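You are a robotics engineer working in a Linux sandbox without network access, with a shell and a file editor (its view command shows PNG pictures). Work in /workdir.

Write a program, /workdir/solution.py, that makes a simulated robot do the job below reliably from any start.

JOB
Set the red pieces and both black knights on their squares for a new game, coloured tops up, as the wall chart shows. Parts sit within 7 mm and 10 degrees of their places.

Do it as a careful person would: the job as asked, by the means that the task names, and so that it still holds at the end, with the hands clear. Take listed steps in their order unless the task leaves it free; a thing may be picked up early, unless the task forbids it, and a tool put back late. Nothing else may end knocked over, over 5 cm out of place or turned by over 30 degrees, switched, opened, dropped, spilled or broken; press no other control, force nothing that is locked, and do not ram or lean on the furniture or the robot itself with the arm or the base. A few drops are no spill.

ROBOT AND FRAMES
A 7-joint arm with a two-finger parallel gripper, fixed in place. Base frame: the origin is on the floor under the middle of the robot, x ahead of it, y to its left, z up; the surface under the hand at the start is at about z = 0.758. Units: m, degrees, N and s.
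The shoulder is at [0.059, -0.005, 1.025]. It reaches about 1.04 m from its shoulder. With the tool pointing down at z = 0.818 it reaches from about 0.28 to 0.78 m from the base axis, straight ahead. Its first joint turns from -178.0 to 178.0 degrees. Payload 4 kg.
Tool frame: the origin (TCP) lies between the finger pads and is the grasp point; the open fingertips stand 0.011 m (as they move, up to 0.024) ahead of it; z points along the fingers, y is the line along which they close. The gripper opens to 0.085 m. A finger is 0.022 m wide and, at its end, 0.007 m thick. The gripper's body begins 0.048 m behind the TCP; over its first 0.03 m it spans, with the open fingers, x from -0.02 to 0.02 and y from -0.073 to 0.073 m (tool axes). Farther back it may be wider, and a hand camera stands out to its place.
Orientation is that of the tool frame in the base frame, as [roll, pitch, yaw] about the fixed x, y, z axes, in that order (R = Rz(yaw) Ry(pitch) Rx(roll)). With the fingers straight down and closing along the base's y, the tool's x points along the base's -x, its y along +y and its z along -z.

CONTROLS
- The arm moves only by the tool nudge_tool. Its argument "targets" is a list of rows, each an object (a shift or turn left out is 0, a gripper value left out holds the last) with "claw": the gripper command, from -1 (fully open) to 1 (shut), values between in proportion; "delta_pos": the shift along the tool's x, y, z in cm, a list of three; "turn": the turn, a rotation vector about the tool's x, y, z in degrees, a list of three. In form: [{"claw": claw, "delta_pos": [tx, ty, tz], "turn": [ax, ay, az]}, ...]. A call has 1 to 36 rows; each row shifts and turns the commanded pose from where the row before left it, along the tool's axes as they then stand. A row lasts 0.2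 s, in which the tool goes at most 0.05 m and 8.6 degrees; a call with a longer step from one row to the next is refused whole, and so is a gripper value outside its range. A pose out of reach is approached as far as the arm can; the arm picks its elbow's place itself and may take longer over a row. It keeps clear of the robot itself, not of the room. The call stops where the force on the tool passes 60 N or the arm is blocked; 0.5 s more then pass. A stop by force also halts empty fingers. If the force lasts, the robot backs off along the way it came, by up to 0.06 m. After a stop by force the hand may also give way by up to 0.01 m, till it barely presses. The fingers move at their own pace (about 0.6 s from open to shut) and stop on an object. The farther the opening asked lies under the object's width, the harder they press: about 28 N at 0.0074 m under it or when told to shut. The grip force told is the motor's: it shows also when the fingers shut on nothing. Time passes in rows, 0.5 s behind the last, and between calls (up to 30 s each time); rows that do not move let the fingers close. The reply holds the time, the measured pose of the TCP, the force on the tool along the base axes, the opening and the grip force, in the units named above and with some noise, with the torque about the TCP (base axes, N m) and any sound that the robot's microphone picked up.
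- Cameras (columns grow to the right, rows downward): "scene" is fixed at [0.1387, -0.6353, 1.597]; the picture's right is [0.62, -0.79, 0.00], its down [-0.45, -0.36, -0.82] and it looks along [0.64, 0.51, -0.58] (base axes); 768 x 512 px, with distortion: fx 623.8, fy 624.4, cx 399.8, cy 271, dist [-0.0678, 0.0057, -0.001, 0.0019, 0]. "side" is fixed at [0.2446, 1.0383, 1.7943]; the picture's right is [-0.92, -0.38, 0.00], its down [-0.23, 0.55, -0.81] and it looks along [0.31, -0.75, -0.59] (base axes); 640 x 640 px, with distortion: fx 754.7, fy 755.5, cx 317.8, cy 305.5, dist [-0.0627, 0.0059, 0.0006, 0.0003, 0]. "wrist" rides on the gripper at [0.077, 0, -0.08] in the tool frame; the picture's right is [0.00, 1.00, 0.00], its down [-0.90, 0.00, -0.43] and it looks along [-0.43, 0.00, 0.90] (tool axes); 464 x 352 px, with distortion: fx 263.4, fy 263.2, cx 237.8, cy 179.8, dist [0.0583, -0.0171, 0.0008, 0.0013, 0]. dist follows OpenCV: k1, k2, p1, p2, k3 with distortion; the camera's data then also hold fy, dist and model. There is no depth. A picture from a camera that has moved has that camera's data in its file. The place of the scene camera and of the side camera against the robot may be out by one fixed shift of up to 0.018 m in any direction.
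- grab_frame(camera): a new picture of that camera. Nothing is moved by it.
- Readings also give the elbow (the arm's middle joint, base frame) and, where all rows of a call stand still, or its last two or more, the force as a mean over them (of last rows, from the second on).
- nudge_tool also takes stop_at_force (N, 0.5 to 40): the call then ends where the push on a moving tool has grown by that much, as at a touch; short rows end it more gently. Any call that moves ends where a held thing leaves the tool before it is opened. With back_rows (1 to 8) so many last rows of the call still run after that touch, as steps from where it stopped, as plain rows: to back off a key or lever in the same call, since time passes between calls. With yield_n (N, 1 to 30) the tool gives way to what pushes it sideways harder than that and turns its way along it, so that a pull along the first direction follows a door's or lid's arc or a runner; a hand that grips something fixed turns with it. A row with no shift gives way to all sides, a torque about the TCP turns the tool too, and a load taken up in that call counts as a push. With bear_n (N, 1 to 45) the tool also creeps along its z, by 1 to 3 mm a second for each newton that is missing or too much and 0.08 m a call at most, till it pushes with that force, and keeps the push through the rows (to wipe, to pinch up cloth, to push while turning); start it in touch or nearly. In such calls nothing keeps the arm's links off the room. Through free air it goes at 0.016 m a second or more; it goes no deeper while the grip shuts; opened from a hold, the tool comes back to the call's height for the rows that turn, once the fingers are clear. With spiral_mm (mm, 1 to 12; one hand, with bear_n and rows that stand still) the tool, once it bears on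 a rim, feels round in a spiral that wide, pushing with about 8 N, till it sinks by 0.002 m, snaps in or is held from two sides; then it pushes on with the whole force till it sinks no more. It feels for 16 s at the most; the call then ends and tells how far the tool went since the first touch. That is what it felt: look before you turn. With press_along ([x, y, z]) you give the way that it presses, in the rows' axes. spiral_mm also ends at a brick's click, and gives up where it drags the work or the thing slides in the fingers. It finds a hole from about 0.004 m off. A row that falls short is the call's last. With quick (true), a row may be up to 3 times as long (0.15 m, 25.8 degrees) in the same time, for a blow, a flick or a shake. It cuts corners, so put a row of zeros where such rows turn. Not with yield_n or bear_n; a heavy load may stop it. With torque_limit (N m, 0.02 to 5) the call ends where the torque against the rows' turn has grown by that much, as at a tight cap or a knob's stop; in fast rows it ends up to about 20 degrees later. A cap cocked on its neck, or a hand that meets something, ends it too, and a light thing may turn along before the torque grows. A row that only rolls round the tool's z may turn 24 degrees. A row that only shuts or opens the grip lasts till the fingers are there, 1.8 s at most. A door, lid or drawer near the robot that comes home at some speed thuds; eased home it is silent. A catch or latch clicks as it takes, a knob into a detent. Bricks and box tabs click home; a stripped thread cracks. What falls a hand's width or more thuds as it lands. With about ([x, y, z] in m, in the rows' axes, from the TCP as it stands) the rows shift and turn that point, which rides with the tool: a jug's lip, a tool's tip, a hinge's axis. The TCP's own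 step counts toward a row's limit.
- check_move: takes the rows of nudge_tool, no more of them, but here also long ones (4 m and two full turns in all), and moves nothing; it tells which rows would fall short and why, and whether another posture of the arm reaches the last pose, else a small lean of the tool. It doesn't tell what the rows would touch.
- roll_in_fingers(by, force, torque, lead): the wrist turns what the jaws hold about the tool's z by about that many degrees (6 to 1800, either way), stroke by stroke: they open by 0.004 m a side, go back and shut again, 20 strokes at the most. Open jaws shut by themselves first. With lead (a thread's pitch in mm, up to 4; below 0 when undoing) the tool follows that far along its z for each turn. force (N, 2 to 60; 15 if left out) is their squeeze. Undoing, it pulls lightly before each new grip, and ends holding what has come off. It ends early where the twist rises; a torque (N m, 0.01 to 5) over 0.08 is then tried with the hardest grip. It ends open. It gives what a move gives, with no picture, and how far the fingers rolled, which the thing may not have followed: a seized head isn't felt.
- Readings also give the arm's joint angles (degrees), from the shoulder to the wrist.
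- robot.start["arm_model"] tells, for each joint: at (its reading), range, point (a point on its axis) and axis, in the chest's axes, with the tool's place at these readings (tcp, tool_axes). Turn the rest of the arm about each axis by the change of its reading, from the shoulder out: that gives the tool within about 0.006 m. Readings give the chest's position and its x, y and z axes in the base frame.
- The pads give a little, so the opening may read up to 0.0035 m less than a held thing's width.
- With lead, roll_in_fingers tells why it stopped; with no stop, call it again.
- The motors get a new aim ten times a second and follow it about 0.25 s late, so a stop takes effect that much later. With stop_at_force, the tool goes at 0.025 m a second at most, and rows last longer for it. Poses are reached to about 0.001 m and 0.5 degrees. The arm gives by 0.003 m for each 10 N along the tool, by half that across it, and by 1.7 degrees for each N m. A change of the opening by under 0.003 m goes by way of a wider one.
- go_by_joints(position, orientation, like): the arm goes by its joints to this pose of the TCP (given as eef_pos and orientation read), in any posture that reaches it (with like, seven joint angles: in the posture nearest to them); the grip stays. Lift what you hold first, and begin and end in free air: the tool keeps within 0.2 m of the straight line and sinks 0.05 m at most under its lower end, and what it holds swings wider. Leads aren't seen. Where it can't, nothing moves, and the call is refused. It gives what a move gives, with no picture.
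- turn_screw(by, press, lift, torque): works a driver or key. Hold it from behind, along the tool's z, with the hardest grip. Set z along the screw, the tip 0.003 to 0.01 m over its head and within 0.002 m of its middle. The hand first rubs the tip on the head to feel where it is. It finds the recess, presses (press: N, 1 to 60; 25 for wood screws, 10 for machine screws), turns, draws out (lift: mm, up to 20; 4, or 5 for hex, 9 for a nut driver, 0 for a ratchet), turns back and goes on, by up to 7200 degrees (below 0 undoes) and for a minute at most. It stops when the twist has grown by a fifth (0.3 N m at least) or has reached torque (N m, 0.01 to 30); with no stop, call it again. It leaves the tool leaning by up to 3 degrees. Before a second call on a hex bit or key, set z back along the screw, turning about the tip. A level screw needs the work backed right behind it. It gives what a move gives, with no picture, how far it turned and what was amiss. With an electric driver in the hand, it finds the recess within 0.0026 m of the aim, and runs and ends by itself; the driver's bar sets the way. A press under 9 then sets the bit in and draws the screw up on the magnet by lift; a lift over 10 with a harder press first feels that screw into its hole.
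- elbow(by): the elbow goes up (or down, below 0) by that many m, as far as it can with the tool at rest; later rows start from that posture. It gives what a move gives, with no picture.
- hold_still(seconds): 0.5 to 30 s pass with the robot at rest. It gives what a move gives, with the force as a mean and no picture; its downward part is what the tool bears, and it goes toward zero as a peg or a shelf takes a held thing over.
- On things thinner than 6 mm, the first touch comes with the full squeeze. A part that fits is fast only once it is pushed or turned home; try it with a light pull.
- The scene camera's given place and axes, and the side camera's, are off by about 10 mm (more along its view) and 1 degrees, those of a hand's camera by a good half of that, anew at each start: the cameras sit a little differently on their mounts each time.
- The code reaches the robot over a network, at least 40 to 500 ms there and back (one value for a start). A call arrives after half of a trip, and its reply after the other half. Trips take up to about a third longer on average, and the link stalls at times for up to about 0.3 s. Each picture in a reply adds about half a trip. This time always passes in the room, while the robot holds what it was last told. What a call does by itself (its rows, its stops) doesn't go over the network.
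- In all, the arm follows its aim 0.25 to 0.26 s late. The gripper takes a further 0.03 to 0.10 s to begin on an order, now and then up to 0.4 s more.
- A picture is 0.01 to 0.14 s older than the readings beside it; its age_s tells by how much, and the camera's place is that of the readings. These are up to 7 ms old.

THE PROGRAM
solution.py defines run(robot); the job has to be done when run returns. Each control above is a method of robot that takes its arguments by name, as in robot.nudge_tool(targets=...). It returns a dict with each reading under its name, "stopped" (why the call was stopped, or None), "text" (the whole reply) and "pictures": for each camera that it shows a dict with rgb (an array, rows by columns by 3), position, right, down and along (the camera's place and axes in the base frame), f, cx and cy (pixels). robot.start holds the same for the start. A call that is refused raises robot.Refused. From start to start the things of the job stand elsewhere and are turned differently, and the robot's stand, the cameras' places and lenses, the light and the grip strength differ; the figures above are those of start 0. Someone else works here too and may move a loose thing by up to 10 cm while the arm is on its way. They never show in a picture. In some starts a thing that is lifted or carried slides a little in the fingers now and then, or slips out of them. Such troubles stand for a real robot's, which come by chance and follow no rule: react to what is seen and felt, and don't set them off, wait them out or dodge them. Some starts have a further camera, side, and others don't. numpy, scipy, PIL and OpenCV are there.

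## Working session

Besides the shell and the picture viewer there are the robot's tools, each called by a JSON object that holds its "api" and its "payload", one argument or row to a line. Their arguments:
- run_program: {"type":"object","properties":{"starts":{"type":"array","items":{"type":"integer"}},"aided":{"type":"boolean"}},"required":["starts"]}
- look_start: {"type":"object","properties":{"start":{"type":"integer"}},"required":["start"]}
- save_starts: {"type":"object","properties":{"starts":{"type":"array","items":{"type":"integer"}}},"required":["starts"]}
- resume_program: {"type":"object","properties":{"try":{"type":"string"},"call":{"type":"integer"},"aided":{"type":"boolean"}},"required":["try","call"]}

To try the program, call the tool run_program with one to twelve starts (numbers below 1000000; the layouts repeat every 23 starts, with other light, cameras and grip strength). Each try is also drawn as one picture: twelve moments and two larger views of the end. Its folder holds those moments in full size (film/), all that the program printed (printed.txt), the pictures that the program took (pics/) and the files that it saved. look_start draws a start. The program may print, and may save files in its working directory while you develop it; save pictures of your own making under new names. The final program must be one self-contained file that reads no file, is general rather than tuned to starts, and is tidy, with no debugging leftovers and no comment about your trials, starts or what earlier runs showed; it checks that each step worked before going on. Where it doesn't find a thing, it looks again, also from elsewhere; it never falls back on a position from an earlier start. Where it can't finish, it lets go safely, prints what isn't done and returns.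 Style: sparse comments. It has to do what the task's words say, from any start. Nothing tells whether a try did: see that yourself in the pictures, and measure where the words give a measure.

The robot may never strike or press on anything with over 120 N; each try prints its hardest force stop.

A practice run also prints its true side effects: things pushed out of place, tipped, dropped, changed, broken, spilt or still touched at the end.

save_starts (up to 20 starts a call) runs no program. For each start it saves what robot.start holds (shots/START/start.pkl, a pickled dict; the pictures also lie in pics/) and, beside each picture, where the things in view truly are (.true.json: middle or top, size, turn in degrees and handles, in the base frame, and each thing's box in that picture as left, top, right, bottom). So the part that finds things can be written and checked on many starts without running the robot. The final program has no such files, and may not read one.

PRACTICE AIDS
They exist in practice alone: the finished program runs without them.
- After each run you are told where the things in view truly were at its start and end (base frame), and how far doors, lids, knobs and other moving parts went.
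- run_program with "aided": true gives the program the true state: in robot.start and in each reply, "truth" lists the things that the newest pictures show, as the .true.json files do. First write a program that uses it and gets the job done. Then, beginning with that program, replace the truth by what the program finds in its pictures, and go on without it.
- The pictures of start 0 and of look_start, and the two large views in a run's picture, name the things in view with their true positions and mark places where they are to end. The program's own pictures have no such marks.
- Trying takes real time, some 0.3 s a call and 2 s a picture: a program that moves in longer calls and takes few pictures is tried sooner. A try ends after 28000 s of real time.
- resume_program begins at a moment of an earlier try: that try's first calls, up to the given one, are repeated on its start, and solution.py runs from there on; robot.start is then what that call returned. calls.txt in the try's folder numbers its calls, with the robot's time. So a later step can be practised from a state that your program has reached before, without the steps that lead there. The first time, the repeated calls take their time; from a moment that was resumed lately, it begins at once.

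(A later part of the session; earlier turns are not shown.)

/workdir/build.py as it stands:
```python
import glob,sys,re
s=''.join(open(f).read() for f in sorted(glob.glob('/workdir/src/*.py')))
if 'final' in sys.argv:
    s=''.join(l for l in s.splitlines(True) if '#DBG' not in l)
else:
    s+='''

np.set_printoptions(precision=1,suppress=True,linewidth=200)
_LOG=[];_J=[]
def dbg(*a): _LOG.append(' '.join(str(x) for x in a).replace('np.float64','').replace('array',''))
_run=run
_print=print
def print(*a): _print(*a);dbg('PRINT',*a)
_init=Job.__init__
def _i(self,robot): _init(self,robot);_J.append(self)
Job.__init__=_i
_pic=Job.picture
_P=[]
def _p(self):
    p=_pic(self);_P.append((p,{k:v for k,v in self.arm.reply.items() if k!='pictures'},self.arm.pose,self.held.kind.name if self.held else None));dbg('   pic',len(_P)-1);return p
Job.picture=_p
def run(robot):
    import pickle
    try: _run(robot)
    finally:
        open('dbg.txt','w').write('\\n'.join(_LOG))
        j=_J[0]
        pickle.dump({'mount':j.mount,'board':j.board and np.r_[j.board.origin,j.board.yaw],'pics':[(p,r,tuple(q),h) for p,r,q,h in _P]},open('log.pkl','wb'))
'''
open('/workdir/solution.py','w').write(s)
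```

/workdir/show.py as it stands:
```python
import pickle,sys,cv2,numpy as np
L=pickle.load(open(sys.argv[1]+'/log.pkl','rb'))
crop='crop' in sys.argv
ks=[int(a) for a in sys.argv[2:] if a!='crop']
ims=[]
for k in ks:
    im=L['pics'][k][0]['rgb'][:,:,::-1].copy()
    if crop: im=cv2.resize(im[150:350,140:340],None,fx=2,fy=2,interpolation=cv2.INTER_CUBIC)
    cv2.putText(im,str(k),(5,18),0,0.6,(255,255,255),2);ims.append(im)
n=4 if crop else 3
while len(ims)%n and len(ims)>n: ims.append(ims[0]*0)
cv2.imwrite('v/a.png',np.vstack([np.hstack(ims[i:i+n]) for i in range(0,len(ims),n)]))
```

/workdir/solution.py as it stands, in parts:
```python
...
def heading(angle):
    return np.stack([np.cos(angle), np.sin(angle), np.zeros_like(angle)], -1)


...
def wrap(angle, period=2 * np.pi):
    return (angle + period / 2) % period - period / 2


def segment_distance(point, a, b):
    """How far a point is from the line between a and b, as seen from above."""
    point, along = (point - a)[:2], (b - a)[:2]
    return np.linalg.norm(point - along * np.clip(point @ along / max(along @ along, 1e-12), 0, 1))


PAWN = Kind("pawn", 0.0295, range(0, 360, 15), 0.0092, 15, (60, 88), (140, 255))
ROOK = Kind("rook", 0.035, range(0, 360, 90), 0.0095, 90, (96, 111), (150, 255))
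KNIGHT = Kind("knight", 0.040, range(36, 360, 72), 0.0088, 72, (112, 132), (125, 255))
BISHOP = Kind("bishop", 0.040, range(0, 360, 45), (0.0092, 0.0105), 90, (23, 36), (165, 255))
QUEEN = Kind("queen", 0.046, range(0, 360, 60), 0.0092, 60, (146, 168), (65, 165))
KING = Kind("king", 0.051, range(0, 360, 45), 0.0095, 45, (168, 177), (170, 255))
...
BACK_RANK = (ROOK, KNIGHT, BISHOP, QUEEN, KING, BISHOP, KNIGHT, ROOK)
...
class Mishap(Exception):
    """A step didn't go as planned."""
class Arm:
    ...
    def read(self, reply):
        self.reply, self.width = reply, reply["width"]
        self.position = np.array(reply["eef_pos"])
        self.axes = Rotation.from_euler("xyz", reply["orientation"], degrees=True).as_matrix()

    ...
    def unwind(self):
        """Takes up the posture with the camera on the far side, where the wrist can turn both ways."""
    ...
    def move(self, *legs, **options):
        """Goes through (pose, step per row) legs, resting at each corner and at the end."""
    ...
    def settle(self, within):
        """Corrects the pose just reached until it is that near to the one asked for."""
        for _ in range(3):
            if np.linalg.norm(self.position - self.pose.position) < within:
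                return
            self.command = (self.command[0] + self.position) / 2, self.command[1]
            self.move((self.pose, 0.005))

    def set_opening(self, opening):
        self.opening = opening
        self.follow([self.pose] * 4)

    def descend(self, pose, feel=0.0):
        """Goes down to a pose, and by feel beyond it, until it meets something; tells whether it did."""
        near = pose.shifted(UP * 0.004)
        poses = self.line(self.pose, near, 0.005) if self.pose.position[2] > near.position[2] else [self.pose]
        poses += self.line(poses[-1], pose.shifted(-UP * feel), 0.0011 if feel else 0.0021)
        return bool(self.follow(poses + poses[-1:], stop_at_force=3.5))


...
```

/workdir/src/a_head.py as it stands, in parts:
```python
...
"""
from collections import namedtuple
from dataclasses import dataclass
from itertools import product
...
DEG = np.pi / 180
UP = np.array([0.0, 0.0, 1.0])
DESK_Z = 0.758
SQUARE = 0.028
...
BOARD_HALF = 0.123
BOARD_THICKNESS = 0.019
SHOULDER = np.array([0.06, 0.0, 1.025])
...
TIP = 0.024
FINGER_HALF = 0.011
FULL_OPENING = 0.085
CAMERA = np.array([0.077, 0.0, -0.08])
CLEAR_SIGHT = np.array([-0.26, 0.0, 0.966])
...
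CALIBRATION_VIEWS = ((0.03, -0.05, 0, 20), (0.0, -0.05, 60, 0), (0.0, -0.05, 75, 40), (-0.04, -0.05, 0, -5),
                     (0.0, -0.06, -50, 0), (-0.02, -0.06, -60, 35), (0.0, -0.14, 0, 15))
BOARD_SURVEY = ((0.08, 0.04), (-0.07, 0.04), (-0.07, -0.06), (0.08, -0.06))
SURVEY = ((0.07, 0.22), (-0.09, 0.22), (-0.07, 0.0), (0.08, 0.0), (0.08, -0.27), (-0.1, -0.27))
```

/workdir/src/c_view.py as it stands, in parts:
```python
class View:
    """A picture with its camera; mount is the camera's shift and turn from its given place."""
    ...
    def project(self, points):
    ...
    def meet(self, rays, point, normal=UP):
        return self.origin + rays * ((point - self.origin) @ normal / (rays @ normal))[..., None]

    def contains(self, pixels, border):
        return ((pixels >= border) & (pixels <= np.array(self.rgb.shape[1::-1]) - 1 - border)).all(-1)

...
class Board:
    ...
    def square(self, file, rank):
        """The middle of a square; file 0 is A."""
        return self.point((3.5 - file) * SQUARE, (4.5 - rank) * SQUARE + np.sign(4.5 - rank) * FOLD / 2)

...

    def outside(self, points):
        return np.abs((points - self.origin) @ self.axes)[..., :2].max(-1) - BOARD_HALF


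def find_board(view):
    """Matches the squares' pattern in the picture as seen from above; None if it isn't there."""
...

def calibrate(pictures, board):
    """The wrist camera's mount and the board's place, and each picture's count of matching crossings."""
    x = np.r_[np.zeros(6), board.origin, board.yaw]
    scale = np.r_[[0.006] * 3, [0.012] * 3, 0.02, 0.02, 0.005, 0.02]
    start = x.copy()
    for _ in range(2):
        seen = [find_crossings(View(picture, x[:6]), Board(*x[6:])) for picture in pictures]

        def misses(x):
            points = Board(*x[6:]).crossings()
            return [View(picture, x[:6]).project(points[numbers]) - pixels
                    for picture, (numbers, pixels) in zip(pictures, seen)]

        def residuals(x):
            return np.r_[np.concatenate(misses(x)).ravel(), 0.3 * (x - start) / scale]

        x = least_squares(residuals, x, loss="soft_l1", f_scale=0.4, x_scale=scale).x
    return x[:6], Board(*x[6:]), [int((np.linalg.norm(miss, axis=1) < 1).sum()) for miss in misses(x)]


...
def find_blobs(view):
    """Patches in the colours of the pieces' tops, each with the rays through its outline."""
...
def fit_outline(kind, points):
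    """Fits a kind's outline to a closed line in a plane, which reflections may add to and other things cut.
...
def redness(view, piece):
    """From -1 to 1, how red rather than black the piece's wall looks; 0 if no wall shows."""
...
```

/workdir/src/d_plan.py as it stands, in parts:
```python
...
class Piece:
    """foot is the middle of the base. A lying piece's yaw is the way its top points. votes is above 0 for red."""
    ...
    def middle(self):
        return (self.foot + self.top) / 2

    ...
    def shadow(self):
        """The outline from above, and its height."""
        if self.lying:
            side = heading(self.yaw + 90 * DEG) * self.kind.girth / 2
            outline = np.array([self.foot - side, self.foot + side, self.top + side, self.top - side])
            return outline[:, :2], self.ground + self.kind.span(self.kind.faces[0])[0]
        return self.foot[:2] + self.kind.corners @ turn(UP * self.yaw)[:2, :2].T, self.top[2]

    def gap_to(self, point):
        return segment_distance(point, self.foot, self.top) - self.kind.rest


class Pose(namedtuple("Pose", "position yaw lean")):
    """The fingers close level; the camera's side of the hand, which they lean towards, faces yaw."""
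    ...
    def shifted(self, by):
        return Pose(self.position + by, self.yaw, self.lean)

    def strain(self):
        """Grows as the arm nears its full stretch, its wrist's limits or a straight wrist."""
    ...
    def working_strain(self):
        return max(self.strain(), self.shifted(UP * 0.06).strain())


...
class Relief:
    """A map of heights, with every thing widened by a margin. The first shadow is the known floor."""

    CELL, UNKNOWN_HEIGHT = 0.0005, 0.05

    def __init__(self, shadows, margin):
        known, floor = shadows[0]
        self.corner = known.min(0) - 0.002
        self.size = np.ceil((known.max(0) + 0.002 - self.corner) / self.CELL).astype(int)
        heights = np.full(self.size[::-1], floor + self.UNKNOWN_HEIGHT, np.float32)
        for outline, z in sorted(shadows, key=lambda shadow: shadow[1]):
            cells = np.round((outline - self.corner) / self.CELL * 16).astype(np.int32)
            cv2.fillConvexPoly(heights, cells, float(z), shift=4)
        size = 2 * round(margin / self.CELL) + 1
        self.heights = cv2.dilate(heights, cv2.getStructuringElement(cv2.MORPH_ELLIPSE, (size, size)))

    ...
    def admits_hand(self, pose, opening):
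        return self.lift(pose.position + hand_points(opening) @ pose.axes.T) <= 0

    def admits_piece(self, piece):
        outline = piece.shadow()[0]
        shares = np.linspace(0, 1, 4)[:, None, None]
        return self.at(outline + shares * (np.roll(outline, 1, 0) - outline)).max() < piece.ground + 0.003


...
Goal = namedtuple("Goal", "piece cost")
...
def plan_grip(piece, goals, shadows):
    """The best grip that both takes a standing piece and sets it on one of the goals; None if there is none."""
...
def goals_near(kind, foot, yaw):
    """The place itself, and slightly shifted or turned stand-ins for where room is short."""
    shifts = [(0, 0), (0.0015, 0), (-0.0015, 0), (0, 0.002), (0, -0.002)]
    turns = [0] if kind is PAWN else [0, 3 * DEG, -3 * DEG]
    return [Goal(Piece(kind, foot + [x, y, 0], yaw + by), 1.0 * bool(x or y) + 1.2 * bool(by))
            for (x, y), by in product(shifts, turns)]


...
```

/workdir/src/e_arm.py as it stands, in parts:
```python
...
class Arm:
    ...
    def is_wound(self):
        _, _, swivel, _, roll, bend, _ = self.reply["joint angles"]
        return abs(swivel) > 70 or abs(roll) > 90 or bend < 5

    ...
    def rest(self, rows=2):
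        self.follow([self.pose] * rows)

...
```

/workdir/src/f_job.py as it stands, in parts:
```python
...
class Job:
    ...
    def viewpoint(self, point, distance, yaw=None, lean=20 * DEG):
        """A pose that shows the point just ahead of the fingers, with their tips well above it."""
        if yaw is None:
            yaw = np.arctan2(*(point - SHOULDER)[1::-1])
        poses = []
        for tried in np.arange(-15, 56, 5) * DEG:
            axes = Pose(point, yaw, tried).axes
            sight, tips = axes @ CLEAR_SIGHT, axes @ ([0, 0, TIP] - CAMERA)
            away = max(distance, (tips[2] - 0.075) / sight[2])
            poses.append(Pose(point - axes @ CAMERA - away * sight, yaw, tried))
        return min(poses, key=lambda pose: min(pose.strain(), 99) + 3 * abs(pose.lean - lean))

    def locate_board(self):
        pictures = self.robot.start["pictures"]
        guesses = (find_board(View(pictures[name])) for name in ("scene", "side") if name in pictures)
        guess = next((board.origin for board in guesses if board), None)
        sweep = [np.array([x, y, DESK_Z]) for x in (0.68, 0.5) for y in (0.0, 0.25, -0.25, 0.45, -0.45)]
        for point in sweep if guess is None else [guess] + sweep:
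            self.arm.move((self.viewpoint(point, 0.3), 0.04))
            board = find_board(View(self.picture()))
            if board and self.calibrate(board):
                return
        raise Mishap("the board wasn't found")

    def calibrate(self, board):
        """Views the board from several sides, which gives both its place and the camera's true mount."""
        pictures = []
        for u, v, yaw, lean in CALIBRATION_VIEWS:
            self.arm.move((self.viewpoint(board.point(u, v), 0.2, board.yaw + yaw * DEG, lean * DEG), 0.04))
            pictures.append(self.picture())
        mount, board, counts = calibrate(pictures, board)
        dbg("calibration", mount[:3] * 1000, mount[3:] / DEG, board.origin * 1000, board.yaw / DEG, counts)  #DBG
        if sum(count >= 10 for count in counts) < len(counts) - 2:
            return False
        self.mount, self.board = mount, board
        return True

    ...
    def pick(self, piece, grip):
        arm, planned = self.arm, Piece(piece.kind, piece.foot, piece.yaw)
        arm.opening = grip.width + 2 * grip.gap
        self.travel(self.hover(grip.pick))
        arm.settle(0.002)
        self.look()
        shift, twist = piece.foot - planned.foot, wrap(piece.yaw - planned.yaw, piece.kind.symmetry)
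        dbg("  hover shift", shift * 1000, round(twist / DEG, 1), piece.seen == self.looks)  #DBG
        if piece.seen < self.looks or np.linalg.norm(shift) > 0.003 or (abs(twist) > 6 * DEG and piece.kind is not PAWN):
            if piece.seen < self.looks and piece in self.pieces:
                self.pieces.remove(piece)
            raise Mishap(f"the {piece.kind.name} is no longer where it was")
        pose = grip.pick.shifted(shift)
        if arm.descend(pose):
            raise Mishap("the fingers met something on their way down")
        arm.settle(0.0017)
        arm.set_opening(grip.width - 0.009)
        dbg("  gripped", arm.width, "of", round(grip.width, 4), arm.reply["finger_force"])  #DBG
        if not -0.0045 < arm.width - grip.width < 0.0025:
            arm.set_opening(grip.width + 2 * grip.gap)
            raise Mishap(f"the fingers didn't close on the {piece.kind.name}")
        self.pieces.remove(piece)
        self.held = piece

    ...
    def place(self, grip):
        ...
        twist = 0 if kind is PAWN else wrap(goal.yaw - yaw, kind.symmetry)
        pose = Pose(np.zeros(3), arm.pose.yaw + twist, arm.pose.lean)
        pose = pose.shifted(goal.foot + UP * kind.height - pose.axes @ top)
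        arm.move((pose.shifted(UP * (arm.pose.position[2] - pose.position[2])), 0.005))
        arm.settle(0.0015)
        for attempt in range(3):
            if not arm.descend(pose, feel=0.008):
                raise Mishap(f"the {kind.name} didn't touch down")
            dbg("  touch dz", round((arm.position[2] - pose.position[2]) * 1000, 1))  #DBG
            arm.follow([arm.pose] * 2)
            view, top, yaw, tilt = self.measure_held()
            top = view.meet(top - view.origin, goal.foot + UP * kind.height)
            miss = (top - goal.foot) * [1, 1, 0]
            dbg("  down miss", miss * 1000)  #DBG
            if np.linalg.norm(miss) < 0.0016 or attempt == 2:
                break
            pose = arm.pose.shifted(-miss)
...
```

```bash
cd /workdir && git init -q 2>/dev/null; cp src/f_job.py old_f_job.txt; rm src/f_job.py; python3 - <<'E'
s=open('/workdir/src/d_plan.py').read()
s=s.replace("for outline, z in sorted(shadows, key=lambda shadow: shadow[1]):","for outline, z in shadows:")
s=s.replace('''"""A map of heights, with every thing widened by a margin. The first shadow is the known floor."""''','''"""A map of heights, with every thing widened by a margin; shadows cover each other, the known floor first."""''')
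open('/workdir/src/d_plan.py','w').write(s)
s=open('/workdir/src/c_view.py').read()
s=s.replace('''    def outside(self, points):
        return np.abs''','''    def corners(self):
        return self.point(*BOARD_HALF * np.array([[1, 1, -1, -1], [1, -1, -1, 1]]))

    def outside(self, points):
        return np.abs''')
open('/workdir/src/c_view.py','w').write(s)
E
cat > src/f_table.py <<'E'


@dataclass(eq=False)
class Slot:
    """Where a piece belongs. A preset's piece stood there from the start and is only put back if upset."""

    name: str
    kind: Kind
    red: bool
    foot: np.ndarray
    yaw: float
    preset: bool = False
    tries: int = 0


class Table:
    """What is known of the pieces and their places."""

    def __init__(self, board):
        self.board, self.floor = board, board.origin[2] - BOARD_THICKNESS
        self.pieces, self.slots, self.places, self.looks = [], [], [], 0

    def on_board(self, point):
        return self.board.outside(point) < 0

    def on_red_side(self, point):
        return (point - self.board.origin) @ self.board.axes[:, 1] < 0

    def nearest(self, point, within):
        near = [p for p in self.pieces if not p.lying and np.linalg.norm((p.foot - point)[:2]) < within]
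        return min(near, key=lambda p: np.linalg.norm((p.foot - point)[:2]), default=None)

    def make_slots(self):
        """From the far file to the near one, so that each piece finds room for the fingers beside it."""
        order = [(1, 1), (6, 1)]
        order += [(file, rank) for file in range(8) for rank in ((7, 8) if file in (3, 4) else (8, 7))]
        presets = [square for square in product(range(8), (1, 2)) if square not in order]
        for file, rank in order + presets:
            kind, foot = PAWN if rank in (2, 7) else BACK_RANK[file], self.board.square(file, rank)
            slot = Slot("ABCDEFGH"[file] + str(rank), kind, rank > 4, foot, self.board.yaw, (file, rank) in presets)
            piece = self.occupant(slot)
            if slot.preset and piece:
                slot.foot, slot.yaw = piece.foot, piece.yaw
            if piece or not slot.preset:
                self.slots.append(slot)
        self.places = [p.foot for p in self.pieces if not self.on_board(p.foot)]

    def occupant(self, slot):
        piece = self.nearest(slot.foot, SQUARE / 2)
        return piece if piece and piece.kind is slot.kind and (piece.votes > 0) == slot.red else None

    def is_done(self, slot, shift=0.0045, twist=7 * DEG):
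        piece = self.occupant(slot)
        if slot.preset:
            shift, twist = 0.007, 20 * DEG
        return bool(piece and np.linalg.norm(piece.foot - slot.foot) < shift
                    and (slot.kind is PAWN or abs(wrap(piece.yaw - slot.yaw, slot.kind.symmetry)) < twist))

    def spares(self, slot):
        """The standing pieces that could fill a slot, the farthest from the robot first."""
        if self.occupant(slot):
            return [self.occupant(slot)]
        taken = [self.occupant(other) for other in self.slots]
        return sorted((p for p in self.pieces if p.kind is slot.kind and (p.votes > 0) == slot.red
                       and not p.lying and p not in taken), key=lambda p: -np.hypot(*p.foot[:2]))

    def missing(self):
        """The kinds and colours of the pieces whose whereabouts aren't known, with their counts."""
        return Counter((s.kind, s.red) for s in self.slots) - Counter((p.kind, p.votes > 0) for p in self.pieces)

    def free_spots(self, near, without=None):
        spots = self.places + [self.board.square(file, rank) for file in range(1, 8, 2) for rank in (4, 5)]
        spots = [spot for spot in spots if all(p.gap_to(spot) > 0.03 for p in self.pieces if p is not without)]
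        return sorted(spots, key=lambda spot: np.linalg.norm(spot - near))

    def shadows(self, without=None):
        def box(points, border):
            (x0, y0), (x1, y1) = np.min(points, 0)[:2] - border, np.max(points, 0)[:2] + border
            return np.array([[x0, y0], [x1, y0], [x1, y1], [x0, y1]])

        shadows = [(box([*self.board.corners(), *self.places, *(p.foot for p in self.pieces)], 0.09), self.floor)]
        if without and without.ground < self.floor:
            shadows.append((box([without.middle], 0.05), without.ground))
        things = [p.shadow() for p in self.pieces if p is not without]
        return shadows + sorted(things + [(self.board.corners()[:, :2], self.board.origin[2])], key=lambda s: s[1])

    def add(self, piece):
        """Notes a piece; until its wall is seen, its colour is that of the one missing, or else of its side."""
        colours = [red for kind, red in self.missing() if kind is piece.kind]
        red = colours[0] if len(colours) == 1 else self.on_red_side(piece.foot)
        piece.votes = 0.25 if red else -0.25
        self.pieces.append(piece)

    def standing(self, view, blob):
        """The upright piece whose top a blob is, with the fit; None if it is no such top."""
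        for ground in (self.board.origin[2], self.floor):
            points = view.meet(blob.rays, UP * (ground + blob.kind.height))
            if self.on_board(points.mean(0)) == (ground > self.floor):
                cap = fit_outline(blob.kind, points[:, :2])
                if 0.96 < cap.scale < 1.08 and cap.cover >= 0.5:
                    return Piece(blob.kind, np.r_[cap.centre, ground], cap.yaw), cap
        return None

    def update(self, view, blobs, clear_rows):
        """Takes in a picture in which nothing hides the upper clear_rows; returns the blobs it can't explain."""
        self.looks += 1
        unexplained = []
        for blob in blobs:
            found, cap = self.standing(view, blob) or (None, None)
            whole = found and cap.cover >= 0.85 and cap.purity >= 0.5
            piece = found and self.nearest(found.foot, 0.012 if whole else 0.004)
            if piece is None or piece.kind is not found.kind:
                if not whole or cap.purity < 0.8:
                    unexplained.append(blob)
                    continue
                self.pieces = [p for p in self.pieces if p.gap_to(found.foot) > 0.003]
                piece = found
                self.add(piece)
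            if whole:
                piece.foot, piece.yaw = found.foot, found.yaw
            if not self.on_board(piece.foot):
                piece.votes += redness(view, piece)
            piece.seen = self.looks
        gone = [p for p in self.pieces if p.seen < self.looks and self.must_show(view, p, clear_rows)]
        if gone: dbg("gone", [(p.kind.name, p.foot * 1000) for p in gone])  #DBG
        self.pieces = [p for p in self.pieces if p not in gone]
        return unexplained

    def must_show(self, view, piece, clear_rows):
        """Whether the picture would have to show a standing piece's whole top."""
        outline, z = piece.shadow()
        pixels = view.project(np.c_[outline, np.full(len(outline), z)])
        if piece.lying or not view.contains(pixels, 5).all() or pixels[:, 1].max() > clear_rows:
            return False
        for other in self.pieces:
            if other.top[2] > z + 0.002:
                passing = view.meet(piece.top - view.origin, other.top)
                if segment_distance(other.top, piece.top, passing) < 0.002 + other.kind.radius + piece.kind.radius:
                    return False
        return True
E
cat > src/g_job.py <<'E'


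def viewpoint(point, distance, yaw=None, lean=20 * DEG):
    """A pose that shows the point just ahead of the fingers, with their tips well above it."""
    if yaw is None:
        yaw = np.arctan2(*(point - SHOULDER)[1::-1])
    poses = []
    for tried in np.arange(-15, 41, 5) * DEG:
        axes = Pose(point, yaw, tried).axes
        sight, tips = axes @ CLEAR_SIGHT, axes @ ([0, 0, TIP] - CAMERA)
        away = max(distance, (tips[2] - 0.075) / sight[2])
        poses.append(Pose(point - axes @ CAMERA - away * sight, yaw, tried))
    return min(poses, key=lambda pose: min(pose.strain(), 99) + 3 * abs(pose.lean - lean))


class Job:
    def __init__(self, robot):
        self.robot, self.arm = robot, Arm(robot)
        self.mount, self.table = np.zeros(6), None
        self.held = self.grip = self.spot = None
        self.raisings, self.given_up = Counter(), Counter()

    # Seeing

    def picture(self):
        return self.robot.grab_frame(camera="wrist")["pictures"]["wrist"]

    def locate_board(self):
        pictures = self.robot.start["pictures"]
        guesses = (find_board(View(pictures[name])) for name in ("scene", "side") if name in pictures)
        guess = next((board.origin for board in guesses if board), None)
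        sweep = [np.array([x, y, DESK_Z]) for x in (0.68, 0.5) for y in (0.0, 0.25, -0.25, 0.45, -0.45)]
        for point in sweep if guess is None else [guess] + sweep:
            self.arm.move((viewpoint(point, 0.3), 0.04))
            board = find_board(View(self.picture()))
            if board and self.calibrate(board):
                return
        raise Mishap("the board wasn't found")

    def calibrate(self, board):
        """Views the board from several sides, which gives both its place and the camera's true mount."""
        pictures = []
        for u, v, yaw, lean in CALIBRATION_VIEWS:
            self.arm.move((viewpoint(board.point(u, v), 0.2, board.yaw + yaw * DEG, lean * DEG), 0.04))
            pictures.append(self.picture())
        mount, board, counts = calibrate(pictures, board)
        dbg("calibration", mount[:3] * 1000, mount[3:] / DEG, board.origin * 1000, round(board.yaw / DEG, 2), counts)  #DBG
        if sum(count >= 10 for count in counts) < len(counts) - 1:
            return False
        self.mount, self.table = mount, Table(board)
        return True

    def look(self):
        """Takes a picture into the table; returns the view and the blobs that are no standing piece's top."""
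        view, arm = View(self.picture(), self.mount), self.arm
        blobs = find_blobs(view)
        in_hand = [blob for blob in blobs if self.held and self.is_in_hand(view, blob)]
        clear_rows = 0 if self.held else view.project(arm.position + arm.axes @ [FINGER_HALF, 0, TIP])[1] - 8
        others = self.table.update(view, [b for b in blobs if all(b is not own for own in in_hand)], clear_rows)
        return view, in_hand if self.held else others

    def is_in_hand(self, view, blob):
        centre = view.meet(blob.middle, self.arm.position, self.arm.axes[:, 0])
        _, across, ahead = (centre - self.arm.position) @ self.arm.axes
        return blob.kind is self.held.kind and abs(across) < 0.006 and -0.025 < ahead < 0.06

    def look_at(self, point, distance=0.19):
        self.arm.opening = FULL_OPENING
        self.travel(viewpoint(point, distance))
        return self.look()

    def survey(self, spots):
        for u, v in spots:
            self.look_at(self.table.board.point(u, v), 0.26)
        dbg("survey", len(self.table.pieces), [(k.name, r, n) for (k, r), n in self.table.missing().items()])  #DBG

    def search(self):
        """Looks for the missing pieces, standing or fallen, first around the last place of work."""
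        pass

    # Moving

    def safe_level(self, start, end):
        """The height at which the hand and its load pass over what stands between two poses."""
        table, upright = self.table, self.held and not self.held.lying
        tops = [p.top[2] for p in table.pieces if segment_distance(p.foot, start.position, end.position) < 0.075]
        top = max(tops + [table.board.origin[2]]) if upright else table.board.origin[2] + KING.height
        load = self.grip.place.position[2] - self.grip.goal.ground if self.held else 0
        return top + 0.012 + max(load, TIP + 0.003)

    def hover(self, pose):
        return pose.shifted(UP * max(self.safe_level(pose, pose) - pose.position[2], 0))

    def travel(self, pose):
        """Up, across and down; a steep lean is only taken up or left above its own end."""
        start = self.arm.pose
        level = self.safe_level(start, pose)
        above = [end.shifted(UP * max(level - end.position[2], 0)) for end in (start, pose)]
        eased = [end._replace(lean=20 * DEG) if end.lean > 45 * DEG else end for end in above]
        across = 0.024 if self.held else 0.04
        legs, last = [], start
        for end, step in zip([above[0], *eased, above[1], pose], (0.012, across, across, across, 0.015)):
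            if np.linalg.norm(end.position - last.position) > 0.0005 or end[1:] != last[1:] or not legs:
                legs.append((end, step))
                last = end
        self.arm.move(*legs)

    def rise(self):
        self.arm.move((self.arm.pose.shifted(UP * 0.022), 0.006))
        self.arm.move((self.hover(self.arm.pose), 0.012))

    def pick(self, piece, grip):
        arm, table, planned = self.arm, self.table, replace(piece)
        name, self.spot = piece.kind.name, piece.foot
        arm.opening = grip.width + 2 * grip.gap
        self.travel(self.hover(grip.pick))
        near = grip.pick.shifted(UP * (piece.top[2] + 0.02 + TIP - grip.pick.position[2]))
        pose = grip.pick
        if not piece.lying:
            if arm.descend(near):
                raise Mishap("the fingers met something on their way down")
            arm.settle(0.002)
            self.look()
            shift, twist = piece.foot - planned.foot, wrap(piece.yaw - planned.yaw, piece.kind.symmetry)
            dbg("  hover shift", shift * 1000, round(twist / DEG, 1), piece.seen == table.looks)  #DBG
            if piece.seen < table.looks:
                table.pieces = [p for p in table.pieces if p is not piece]
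            if piece not in table.pieces or np.linalg.norm(shift) > 0.003 or (
                    abs(twist) > 7 * DEG and piece.kind is not PAWN):
                raise Mishap(f"the {name} is no longer where it was")
            pose = pose.shifted(shift)
            if not Relief(table.shadows(piece), 0).admits_hand(pose, arm.opening):
                raise Mishap(f"something now stands too close to the {name}")
        if arm.descend(pose):
            raise Mishap("the fingers met something on their way down")
        arm.settle(0.0017)
        arm.set_opening(grip.width - 0.009)
        dbg("  gripped", arm.width, "of", round(grip.width, 4), arm.reply["finger_force"])  #DBG
        table.pieces.remove(piece)
        if not -0.0045 < arm.width - grip.width < 0.003:
            arm.set_opening(grip.width + 2 * grip.gap)
            raise Mishap(f"the fingers didn't close on the {name}")
        self.held, self.grip = piece, grip

    def held_miss(self, goal):
        """How far the held piece's top is beside the goal's, once it stands; None if it isn't down."""
        view, blobs = self.look()
        caps = [fit_outline(goal.kind, view.meet(blob.rays, goal.top)[:, :2]) for blob in blobs]
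        cap = max(caps, key=lambda cap: cap.cover, default=None)
        if cap: dbg("  down", (cap.centre - goal.foot[:2]) * 1000, round(cap.scale, 3), round(cap.cover, 2))  #DBG
        if cap is None or cap.cover < 0.55:
            return np.zeros(3)
        return np.r_[cap.centre - goal.foot[:2], 0] if cap.scale < 1.09 else None

    def place(self):
        arm, table, grip = self.arm, self.table, self.grip
        goal, pose, name = grip.goal, grip.place, grip.goal.kind.name
        release = grip.width + 2 * grip.release_gap
        self.travel(self.hover(pose))
        self.look()
        self.spot = goal.foot
        relief = Relief(table.shadows(), 0)
        if not (relief.admits_piece(goal) and relief.admits_hand(pose, release)):
            raise Mishap(f"something is in the way of the {name}")
        arm.settle(0.0015)
        miss = np.zeros(3)
        for attempt in range(3):
            if not arm.descend(pose, feel=0.008):
                raise Mishap(f"the {name} didn't touch down")
            dbg("  touch dz", round((arm.position[2] - pose.position[2]) * 1000, 1))  #DBG
            arm.rest()
            if not self.still_holds():
                raise Mishap(f"the {name} slipped out")
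            if self.held.lying:
                break
            miss = self.held_miss(goal)
            if miss is None:
                raise Mishap(f"the {name} came down on something")
            pose = Pose(np.r_[(arm.pose.position - miss)[:2], pose.position[2]], pose.yaw, pose.lean)
            if np.linalg.norm(miss) < 0.0016 or attempt == 2 or not relief.admits_hand(pose, release):
                break
            raised = arm.pose.shifted(UP * 0.004)
            arm.move((raised, 0.003), (raised.shifted(-miss), 0.002))
        piece = self.let_go(release, replace(goal, foot=goal.foot + miss))
        if grip.pick.lean == grip.place.lean and not goal.lying:
            self.look()
        dbg("  after", (piece.foot - goal.foot) * 1000, round(wrap(piece.yaw - goal.yaw, goal.kind.symmetry) / DEG, 1), piece.seen == table.looks)  #DBG

    def let_go(self, opening, piece):
        self.arm.set_opening(opening)
        piece.votes, self.held = self.held.votes, None
        self.table.pieces.append(piece)
        self.rise()
        return piece

    def still_holds(self):
        if self.held and self.arm.width < self.grip.width - 0.005:
            self.held, self.spot = None, np.r_[self.arm.position[:2], self.table.floor]
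        return self.held is not None

    def put_down(self):
        """Sets what is held on a free spot or, failing that, on what lies straight below."""
        table, grip = self.table, self.grip
        for spot in table.free_spots(self.arm.position)[:3]:
            shift = spot - np.r_[grip.goal.middle[:2], grip.goal.ground]
            self.grip = grip._replace(place=grip.place.shifted(shift), goal=replace(grip.goal, foot=grip.goal.foot + shift))
            if self.grip.place.working_strain() < np.inf and self.still_holds():
                try:
                    return self.place()
                except Mishap as mishap:
                    print(mishap)
        if self.still_holds():
            self.arm.descend(self.arm.pose.shifted(UP * (table.floor - self.arm.position[2])))
            self.arm.set_opening(grip.width + 0.006)
            self.held = None

    def recover(self):
        self.arm.rest()
        if self.still_holds():
            self.put_down()
        self.rise()
        if self.arm.is_wound():
            self.arm.move((self.arm.pose.shifted(UP * 0.08), 0.02))
            self.arm.unwind()

    # Deciding

    def transfer(self, piece, grip):
        if grip:
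            dbg(f"  plan {piece.foot * 1000} score {grip.cost:.1f} depth {piece.top[2] - (grip.pick.position + TIP * grip.pick.axes[:, 2])[2]:.3f} lean {grip.pick.lean / DEG:.0f} yaw {grip.pick.yaw / DEG:.0f}>{grip.place.yaw / DEG:.0f} gaps {grip.gap} {grip.release_gap} goal {grip.goal.foot * 1000} {grip.goal.yaw / DEG:.0f} {grip.goal.lying} {grip.place.lean / DEG:.0f}")  #DBG
            self.pick(piece, grip)
            self.place()
        return grip is not None

    def confirm(self, piece):
        self.spot = piece.foot
        self.look_at(piece.top)
        if piece.seen < self.table.looks:
            self.table.pieces = [p for p in self.table.pieces if p is not piece]
            raise Mishap(f"the {piece.kind.name} is no longer where it was")

    def set_aside(self, piece):
        self.confirm(piece)
        goals = [Goal(Piece(piece.kind, spot, yaw), 0) for spot in self.table.free_spots(piece.foot)[:4]
                 for yaw in np.arange(0, piece.kind.symmetry, 30 * DEG)]
        return bool(goals) and self.transfer(piece, plan_grip(piece, goals, self.table.shadows(piece)))

    def fill(self, slot):
        """One step towards a filled slot: the piece itself is set there, or room is made for that."""
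        table = self.table
        dbg("==", slot.name, self.arm.reply["time_s"])  #DBG
        spares = table.spares(slot)
        if not spares:
            raise Mishap(f"no {slot.kind.name} is at hand")
        for other in table.pieces:
            if other is not spares[0] and other.gap_to(slot.foot) < 0.009 and not other.lying:
                return self.set_aside(other)
        for piece in spares:
            self.confirm(piece)
            if (piece.votes > 0) != slot.red:
                return
            if self.transfer(piece, plan_grip(piece, goals_near(slot.kind, slot.foot, slot.yaw), table.shadows(piece))):
                return
        piece = spares[0]
        crowded = any(p.gap_to(piece.foot) < 0.028 for p in table.pieces if p is not piece)
        if crowded and self.set_aside(piece):
            return
        centre, presets = piece.foot if crowded else slot.foot, [table.occupant(s) for s in table.slots if s.preset]
        neighbours = [p for p in table.pieces if p is not piece and p not in presets and not p.lying]
        for other in sorted(neighbours, key=lambda p: p.gap_to(centre))[:8]:
            if other.gap_to(centre) < 0.1 and self.set_aside(other):
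                return
        raise Mishap("the fingers find no room")

    def attempt(self, name, step, *arguments):
        try:
            step(*arguments)
        except Mishap as mishap:
            print(f"{name}: {mishap}")
            self.recover()
            self.look_at(self.spot, 0.26)
        if self.table.missing() - self.given_up:
            self.search()

    def work(self):
        self.arm.unwind()
        self.locate_board()
        table = self.table
        self.survey(SURVEY)
        table.make_slots()
        self.spot = table.board.origin
        for _ in range(4):
            for slot in table.slots:
                while not table.is_done(slot) and slot.tries < 8:
                    slot.tries += 1
                    self.attempt(slot.name, self.fill, slot)
            self.survey(BOARD_SURVEY)
            if all(table.is_done(slot) for slot in table.slots):
                break
        print("open:", [s.name for s in table.slots if not table.is_done(s)])


def run(robot):
    Job(robot).work()
E
sed -i 's/^from collections import namedtuple/from collections import Counter, namedtuple/; s/^from dataclasses import dataclass/from dataclasses import dataclass, replace/' src/a_head.py
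python3 - <<'E'
s=open('/workdir/build.py').read()
s=s.replace("'board':j.board and np.r_[j.board.origin,j.board.yaw]","'board':j.table and np.r_[j.table.board.origin,j.table.board.yaw],'pieces':j.table and [(p.kind.name,p.foot,p.yaw,p.lying,p.votes) for p in j.table.pieces]")
s=s.replace("open('/workdir/solution.py','w').write(s)","""for a in sys.argv[1:]:
    if a.endswith('.py'): s+=open(a).read()
open('/workdir/solution.py','w').write(s)""")
open('/workdir/build.py','w').write(s)
E
cat > dev_drop.py <<'E'

def topple(job,kind,red,spot,yaw,lean=45):
    t=job.table;arm=job.arm
    piece=[p for p in t.pieces if p.kind is kind and (p.votes>0)==red and not t.on_board(p.foot)][0]
    job.confirm(piece)
    g=plan_grip(piece,[Goal(Piece(kind,t.board.square(4,5),0.0),0)],t.shadows(piece))
    job.pick(piece,g)
    foot=(piece.foot-g.pick.position)@g.pick.axes
    p=Pose(spot,yaw*DEG,g.pick.lean-lean*DEG);p=p.shifted(UP*0.016-p.axes@foot)
    job.travel(p.shifted(UP*0.07));arm.move((p,0.01))
    arm.set_opening(0.04);job.held=None;arm.rest(8);job.rise()
def _work(self):
    self.arm.unwind();self.locate_board();t=self.table;self.survey(SURVEY);t.make_slots();b=t.board
    P=lambda u,v,z=0: b.point(u,v)+UP*z
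    topple(self,KNIGHT,False,P(-0.12,0.26,-.019),30,40)
    topple(self,KING,True,P(-0.07,-0.07),-40,35)
    topple(self,ROOK,True,P(-0.06,0.02),0,42)
    topple(self,PAWN,True,P(0.02,-0.04),70,45)
    topple(self,QUEEN,True,P(0.0,0.2,-.019),80,35)
    topple(self,BISHOP,True,P(0.04,0.03),-70,38)
    dbg('search pics')
    for c in (P(-0.03,-0.02),P(-0.05,0.22,-.019)):
        for r,a in [(0,0)]+[(0.11,a) for a in range(0,360,60)]:
            self.look_at(c+r*heading(a*DEG))
Job.work=_work
E
python3 build.py dev_drop.py && python3 -c "import solution"
```

```text
(no output)
```

{"api": "run_program", "payload": {
  "starts": [3]
}}

```text
start 3: the program crashed; ended at 66 s after 37 calls; force stops 0; side effects: black knight g is still touched; picture: runs/010_start3/film.png
truly, at the start (base frame, m): chess pawn middle [0.522, -0.026, 0.773], turned -101.0 degrees; chess pawn middle [0.674, -0.07, 0.773], turned 47.0 degrees; chess pawn middle [0.631, -0.111, 0.773], turned 106.0 degrees; chess pawn middle [0.74, -0.215, 0.773], turned -50.0 degrees; chess pawn middle [0.583, -0.052, 0.773], turned 49.0 degrees; chess pawn middle [0.795, -0.127, 0.773], turned -79.0 degrees; chess pawn middle [0.622, -0.029, 0.773], turned 160.0 degrees; chess pawn middle [0.716, -0.03, 0.773], turned -138.0 degrees; chess rook middle [0.832, -0.071, 0.775], turned 42.0 degrees; chess knight middle [0.573, -0.184, 0.778], turned 139.0 degrees; chess bishop middle [0.624, -0.194, 0.778], turned -93.0 degrees; chess queen middle [0.67, -0.144, 0.781], turned -76.0 degrees; chess king middle [0.54, -0.078, 0.783], turned -43.0 degrees; chess bishop middle [0.737, -0.086, 0.778], turned 80.0 degrees; chess knight middle [0.522, -0.19, 0.778], turned -73.0 degrees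; chess rook middle [0.804, -0.206, 0.775], turned 34.0 degrees
truly, at the end (base frame, m): chess pawn middle [0.522, -0.026, 0.773], turned -101.0 degrees; chess pawn middle [0.674, -0.07, 0.773], turned 47.0 degrees; chess pawn middle [0.631, -0.111, 0.773], turned 106.0 degrees; chess pawn middle [0.74, -0.215, 0.773], turned -50.0 degrees; chess pawn middle [0.583, -0.052, 0.773], turned 49.0 degrees; chess pawn middle [0.795, -0.127, 0.773], turned -79.0 degrees; chess pawn middle [0.622, -0.029, 0.773], turned 160.0 degrees; chess pawn middle [0.716, -0.03, 0.773], turned -138.0 degrees; chess rook middle [0.832, -0.071, 0.775], turned 42.0 degrees; chess knight middle [0.573, -0.184, 0.778], turned 139.0 degrees; chess bishop middle [0.624, -0.194, 0.778], turned -93.0 degrees; chess queen middle [0.67, -0.144, 0.781], turned -76.0 degrees; chess king middle [0.54, -0.078, 0.783], turned -43.0 degrees; chess bishop middle [0.737, -0.086, 0.778], turned 80.0 degrees; chess knight middle [0.522, -0.19, 0.778], turned -73.0 degrees; chess rook middle [0.804, -0.206, 0.775], turned 34.0 degrees
Traceback (most recent call last):
  File "solution.py", line 1131, in run
    try: _run(robot)
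         ~~~~^^^^^^^
  File "solution.py", line 1112, in run
    Job(robot).work()
    ~~~~~~~~~~~~~~~^^
  File "solution.py", line 1150, in _work
    topple(self,KNIGHT,False,P(-0.12,0.26,-.019),30,40)
    ~~~~~~^^^^^^^^^^^^^^^^^^^^^^^^^^^^^^^^^^^^^^^^^^^^^
  File "solution.py", line 1145, in topple
    job.travel(p.shifted(UP*0.07));arm.move((p,0.01))
    ~~~~~~~~~~^^^^^^^^^^^^^^^^^^^^
  File "solution.py", line 914, in travel
    self.arm.move(*legs)
    ~~~~~~~~~~~~~^^^^^^^
  File "solution.py", line 643, in move
    raise Mishap(stop)
<run_path>.Mishap: the arm fell short
```

```bash
cd /workdir && python3 - <<'E'
s=open('dev_drop.py').read()
s=s.replace("""    p=Pose(spot,yaw*DEG,g.pick.lean-lean*DEG);p=p.shifted(UP*0.016-p.axes@foot)
""","""    ps=[]
    for y in range(-120,121,10):
        for sg in (-1,1):
            p=Pose(spot,y*DEG,g.pick.lean+sg*lean*DEG);p=p.shifted(UP*0.014-p.axes@foot)
            ps.append((p.working_strain()+abs(wrap((y-yaw+90*(1+sg))*DEG))*2,p))
    p=min(ps,key=lambda a:a[0])[1];dbg('topple',p)
""")
s=s.replace("P(-0.12,0.26,-.019),30,40","P(-0.12,0.22,-.019),30,35").replace("P(0.0,0.2,-.019),80,35","P(-0.05,0.19,-.019),-100,30").replace("P(0.04,0.03),-70,38","P(0.04,0.03),160,33")
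open('dev_drop.py','w').write(s)
E
python3 build.py dev_drop.py
```

```text
(no output)
```

{"api": "run_program", "payload": {
  "starts": [3]
}}

```text
start 3: the program crashed; ended at 143 s after 74 calls; force stops 0; side effects: none; picture: runs/011_start3/film.png
truly, at the start (base frame, m): chess pawn middle [0.522, -0.026, 0.773], turned -101.0 degrees; chess pawn middle [0.674, -0.07, 0.773], turned 47.0 degrees; chess pawn middle [0.631, -0.111, 0.773], turned 106.0 degrees; chess pawn middle [0.74, -0.215, 0.773], turned -50.0 degrees; chess pawn middle [0.583, -0.052, 0.773], turned 49.0 degrees; chess pawn middle [0.795, -0.127, 0.773], turned -79.0 degrees; chess pawn middle [0.622, -0.029, 0.773], turned 160.0 degrees; chess pawn middle [0.716, -0.03, 0.773], turned -138.0 degrees; chess rook middle [0.832, -0.071, 0.775], turned 42.0 degrees; chess knight middle [0.573, -0.184, 0.778], turned 139.0 degrees; chess bishop middle [0.624, -0.194, 0.778], turned -93.0 degrees; chess queen middle [0.67, -0.144, 0.781], turned -76.0 degrees; chess king middle [0.54, -0.078, 0.783], turned -43.0 degrees; chess bishop middle [0.737, -0.086, 0.778], turned 80.0 degrees; chess knight middle [0.522, -0.19, 0.778], turned -73.0 degrees; chess rook middle [0.804, -0.206, 0.775], turned 34.0 degrees
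truly, at the end (base frame, m): chess pawn middle [0.522, -0.026, 0.773], turned -101.0 degrees; chess pawn middle [0.674, -0.07, 0.773], turned 47.0 degrees; chess pawn middle [0.631, -0.111, 0.773], turned 106.0 degrees; chess pawn middle [0.74, -0.215, 0.773], turned -50.0 degrees; chess pawn middle [0.583, -0.052, 0.773], turned 49.0 degrees; chess pawn middle [0.795, -0.127, 0.773], turned -79.0 degrees; chess pawn middle [0.676, -0.02, 0.773], turned 160.0 degrees; chess pawn middle [0.716, -0.03, 0.773], turned -138.0 degrees; chess rook middle [0.666, 0.164, 0.787], turned 76.0 degrees; chess knight middle [0.573, -0.184, 0.778], turned 139.0 degrees; chess bishop middle [0.624, -0.194, 0.778], turned -93.0 degrees; chess queen middle [0.67, -0.144, 0.781], turned -76.0 degrees; chess king middle [0.657, 0.056, 0.787], turned -135.0 degrees; chess bishop middle [0.737, -0.086, 0.778], turned 80.0 degrees; chess knight middle [0.522, -0.19, 0.778], turned -73.0 degrees; chess rook middle [0.804, -0.206, 0.775], turned 34.0 degrees
Traceback (most recent call last):
  File "solution.py", line 1131, in run
    try: _run(robot)
         ~~~~^^^^^^^
  File "solution.py", line 1112, in run
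    Job(robot).work()
    ~~~~~~~~~~~~~~~^^
  File "solution.py", line 1158, in _work
    topple(self,PAWN,True,P(0.02,-0.04),70,45)
    ~~~~~~^^^^^^^^^^^^^^^^^^^^^^^^^^^^^^^^^^^^
  File "solution.py", line 1142, in topple
    job.pick(piece,g)
    ~~~~~~~~^^^^^^^^^
  File "solution.py", line 938, in pick
    raise Mishap(f"the {name} is no longer where it was")
<run_path>.Mishap: the pawn is no longer where it was
```

```bash
cd /workdir && tail -4 runs/011_start3/calls.txt | cut -c1-200; python3 - <<'E'
import pickle
L=pickle.load(open('runs/011_start3/log.pkl','rb'))
s=open('dev_drop.py').read()
i=s.index('def _work')
s=s[:i]+f'''def _resume(self):
    self.mount=np.array({L['mount'].tolist()});self.table=Table(Board(*{L['board'].tolist()}))
    self.rise();self.survey(SURVEY);self.table.make_slots();self.spot=self.table.board.origin
def _work(self):
    _resume(self);t=self.table;b=t.board
    P=lambda u,v,z=0: b.point(u,v)+UP*z
    for a in [(PAWN,True,P(0.03,-0.05),70,40),(QUEEN,True,P(-0.06,0.19,-.019),-100,30),(BISHOP,True,P(0.06,0.02),160,33),(KNIGHT,True,P(0.05,-0.33,-.019),120,35)]:
        try: topple(self,*a)
        except Mishap as m: print(m);self.recover()
    dbg('search pics')
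    for c in (P(-0.01,-0.02),P(-0.07,0.22,-.019),P(0.05,-0.33,-.019)):
        for r,a in [(0,0)]+[(0.11,a) for a in range(0,360,60)]:
            self.look_at(c+r*heading(a*DEG))
Job.work=_work
'''
open('dev_drop.py','w').write(s)
E
python3 build.py dev_drop.py
```

```text
71 137.5 s grab_frame
72 140.2 s nudge_tool
73 142.9 s nudge_tool
74 142.9 s grab_frame
```

{"api": "resume_program", "payload": {
  "try": "runs/011_start3",
  "call": 74
}}

```text
start 3: the program crashed; ended at 202 s after 36 calls; force stops 0; side effects: none; picture: runs/012_start3/film.png
truly, at the start (base frame, m): chess pawn middle [0.522, -0.026, 0.773], turned -101.0 degrees; chess pawn middle [0.674, -0.07, 0.773], turned 47.0 degrees; chess pawn middle [0.631, -0.111, 0.773], turned 106.0 degrees; chess pawn middle [0.74, -0.215, 0.773], turned -50.0 degrees; chess pawn middle [0.583, -0.052, 0.773], turned 49.0 degrees; chess pawn middle [0.795, -0.127, 0.773], turned -79.0 degrees; chess pawn middle [0.622, -0.029, 0.773], turned 160.0 degrees; chess pawn middle [0.716, -0.03, 0.773], turned -138.0 degrees; chess rook middle [0.832, -0.071, 0.775], turned 42.0 degrees; chess knight middle [0.573, -0.184, 0.778], turned 139.0 degrees; chess bishop middle [0.624, -0.194, 0.778], turned -93.0 degrees; chess queen middle [0.67, -0.144, 0.781], turned -76.0 degrees; chess king middle [0.54, -0.078, 0.783], turned -43.0 degrees; chess bishop middle [0.737, -0.086, 0.778], turned 80.0 degrees; chess knight middle [0.522, -0.19, 0.778], turned -73.0 degrees; chess rook middle [0.804, -0.206, 0.775], turned 34.0 degrees
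truly, at the end (base frame, m): chess pawn middle [0.522, -0.026, 0.773], turned -101.0 degrees; chess pawn middle [0.674, -0.07, 0.773], turned 47.0 degrees; chess pawn middle [0.631, -0.111, 0.773], turned 106.0 degrees; chess pawn middle [0.74, -0.215, 0.773], turned -50.0 degrees; chess pawn middle [0.583, -0.052, 0.773], turned 49.0 degrees; chess pawn middle [0.795, -0.127, 0.773], turned -79.0 degrees; chess pawn middle [0.727, 0.116, 0.787], turned -170.0 degrees; chess pawn middle [0.716, -0.03, 0.773], turned -138.0 degrees; chess rook middle [0.666, 0.16, 0.787], turned 58.0 degrees; chess knight middle [0.573, -0.184, 0.778], turned 139.0 degrees; chess bishop middle [0.624, -0.194, 0.778], turned -93.0 degrees; chess queen middle [0.67, -0.144, 0.781], turned -76.0 degrees; chess king middle [0.644, 0.059, 0.787], turned -91.0 degrees; chess bishop middle [0.737, -0.086, 0.778], turned 80.0 degrees; chess knight middle [0.522, -0.19, 0.778], turned -73.0 degrees; chess rook middle [0.804, -0.206, 0.775], turned 34.0 degrees
the queen is no longer where it was
Traceback (most recent call last):
  File "solution.py", line 1131, in run
    try: _run(robot)
         ~~~~^^^^^^^
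  File "solution.py", line 1112, in run
    Job(robot).work()
    ~~~~~~~~~~~~~~~^^
  File "solution.py", line 1159, in _work
    try: topple(self,*a)
         ~~~~~~^^^^^^^^^
  File "solution.py", line 1139, in topple
    piece=[p for p in t.pieces if p.kind is kind and (p.votes>0)==red and not t.on_board(p.foot)][0]
          ~~~~~~~~~~~~~~~~~~~~~~~~~~~~~~~~~~~~~~~~~~~~~~~~~~~~~~~~~~~~~~~~~~~~~~~~~~~~~~~~~~~~~~~^^^
IndexError: list index out of range
```

```bash
cd /workdir && grep -v "  rows" runs/012_start3/dbg.txt | cut -c1-220; python3 show.py runs/012_start3 4 5 9 10 11 2
```

```text
   pic 0
   pic 1
   pic 2
gone [('bishop', ([658.5, 246.6, 777.2]))]
   pic 3
   pic 4
   pic 5
survey 26 []
   pic 6
   pic 7
  hover shift [0.1 0.1 0. ] 0.6 True
  gripped 0.0184 of 0.0184 31.7
topple Pose(position=([0.7, 0.1, 0.8]), yaw=1.7453292519943295, lean=(-0.5235987755982988))
   pic 8
gone [('bishop', ([ 623. , -194.4,  758.2])), ('bishop', ([736.3, -86.3, 758.2]))]
   pic 9
  hover shift [0. 0. 0.] 0.0 False
PRINT the queen is no longer where it wasTraceback (most recent call last):
  File "/workdir/show.py", line 7, in <module>
    im=L['pics'][k][0]['rgb'][:,:,::-1].copy()
       ~~~~~~~~~^^^
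IndexError: list index out of range
```

View /workdir/v/a.png

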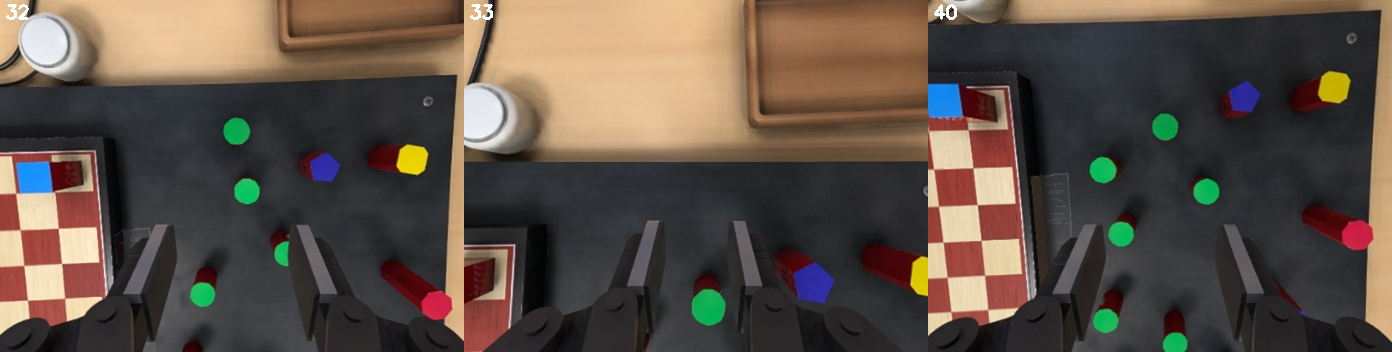

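```bash
cd /workdir && python3 show.py runs/012_start3 2 8 9; cat > t4.py <<'E'
import pickle,glob,sys
exec(''.join(open(f).read() for f in sorted(glob.glob('src/[abc]_*.py'))))
np.set_printoptions(precision=3,suppress=True,linewidth=170)
L=pickle.load(open(sys.argv[1]+'/log.pkl','rb'));m=L['mount'];B=Board(*L['board'])
for k in sys.argv[3:]:
    v=View(L['pics'][int(k)][0],m)
    for b in find_blobs(v):
        if b.kind.name not in sys.argv[2]: continue
        g=B.origin[2]-(0.019 if B.outside(v.meet(b.middle,UP*(B.origin[2]+b.kind.height)))>0 else 0)
        c=fit_outline(b.kind,v.meet(b.rays,UP*(g+b.kind.height))[:,:2]);px=v.project(v.origin+b.middle)
        print(k,b.kind.name,px.round(),len(b.rays),c.centre,round(c.scale,3),round(c.cover,2),round(c.purity,2),cv2.cvtColor(v.rgb,cv2.COLOR_RGB2HSV)[int(px[1]),int(px[0])])
E
python3 t4.py runs/012_start3 bishop,queen 2 8 9
```

```text
8 bishop [149.  56.] 33 [ 0.738 -0.088] 0.854 0.38 0.52 [ 31 167 255]
8 bishop [319. 179.] 52 [ 0.626 -0.194] 0.892 0.71 0.62 [ 30 172 255]
8 queen [243. 136.] 74 [ 0.67  -0.144] 1.01 1.0 1.0 [154  97 255]
```

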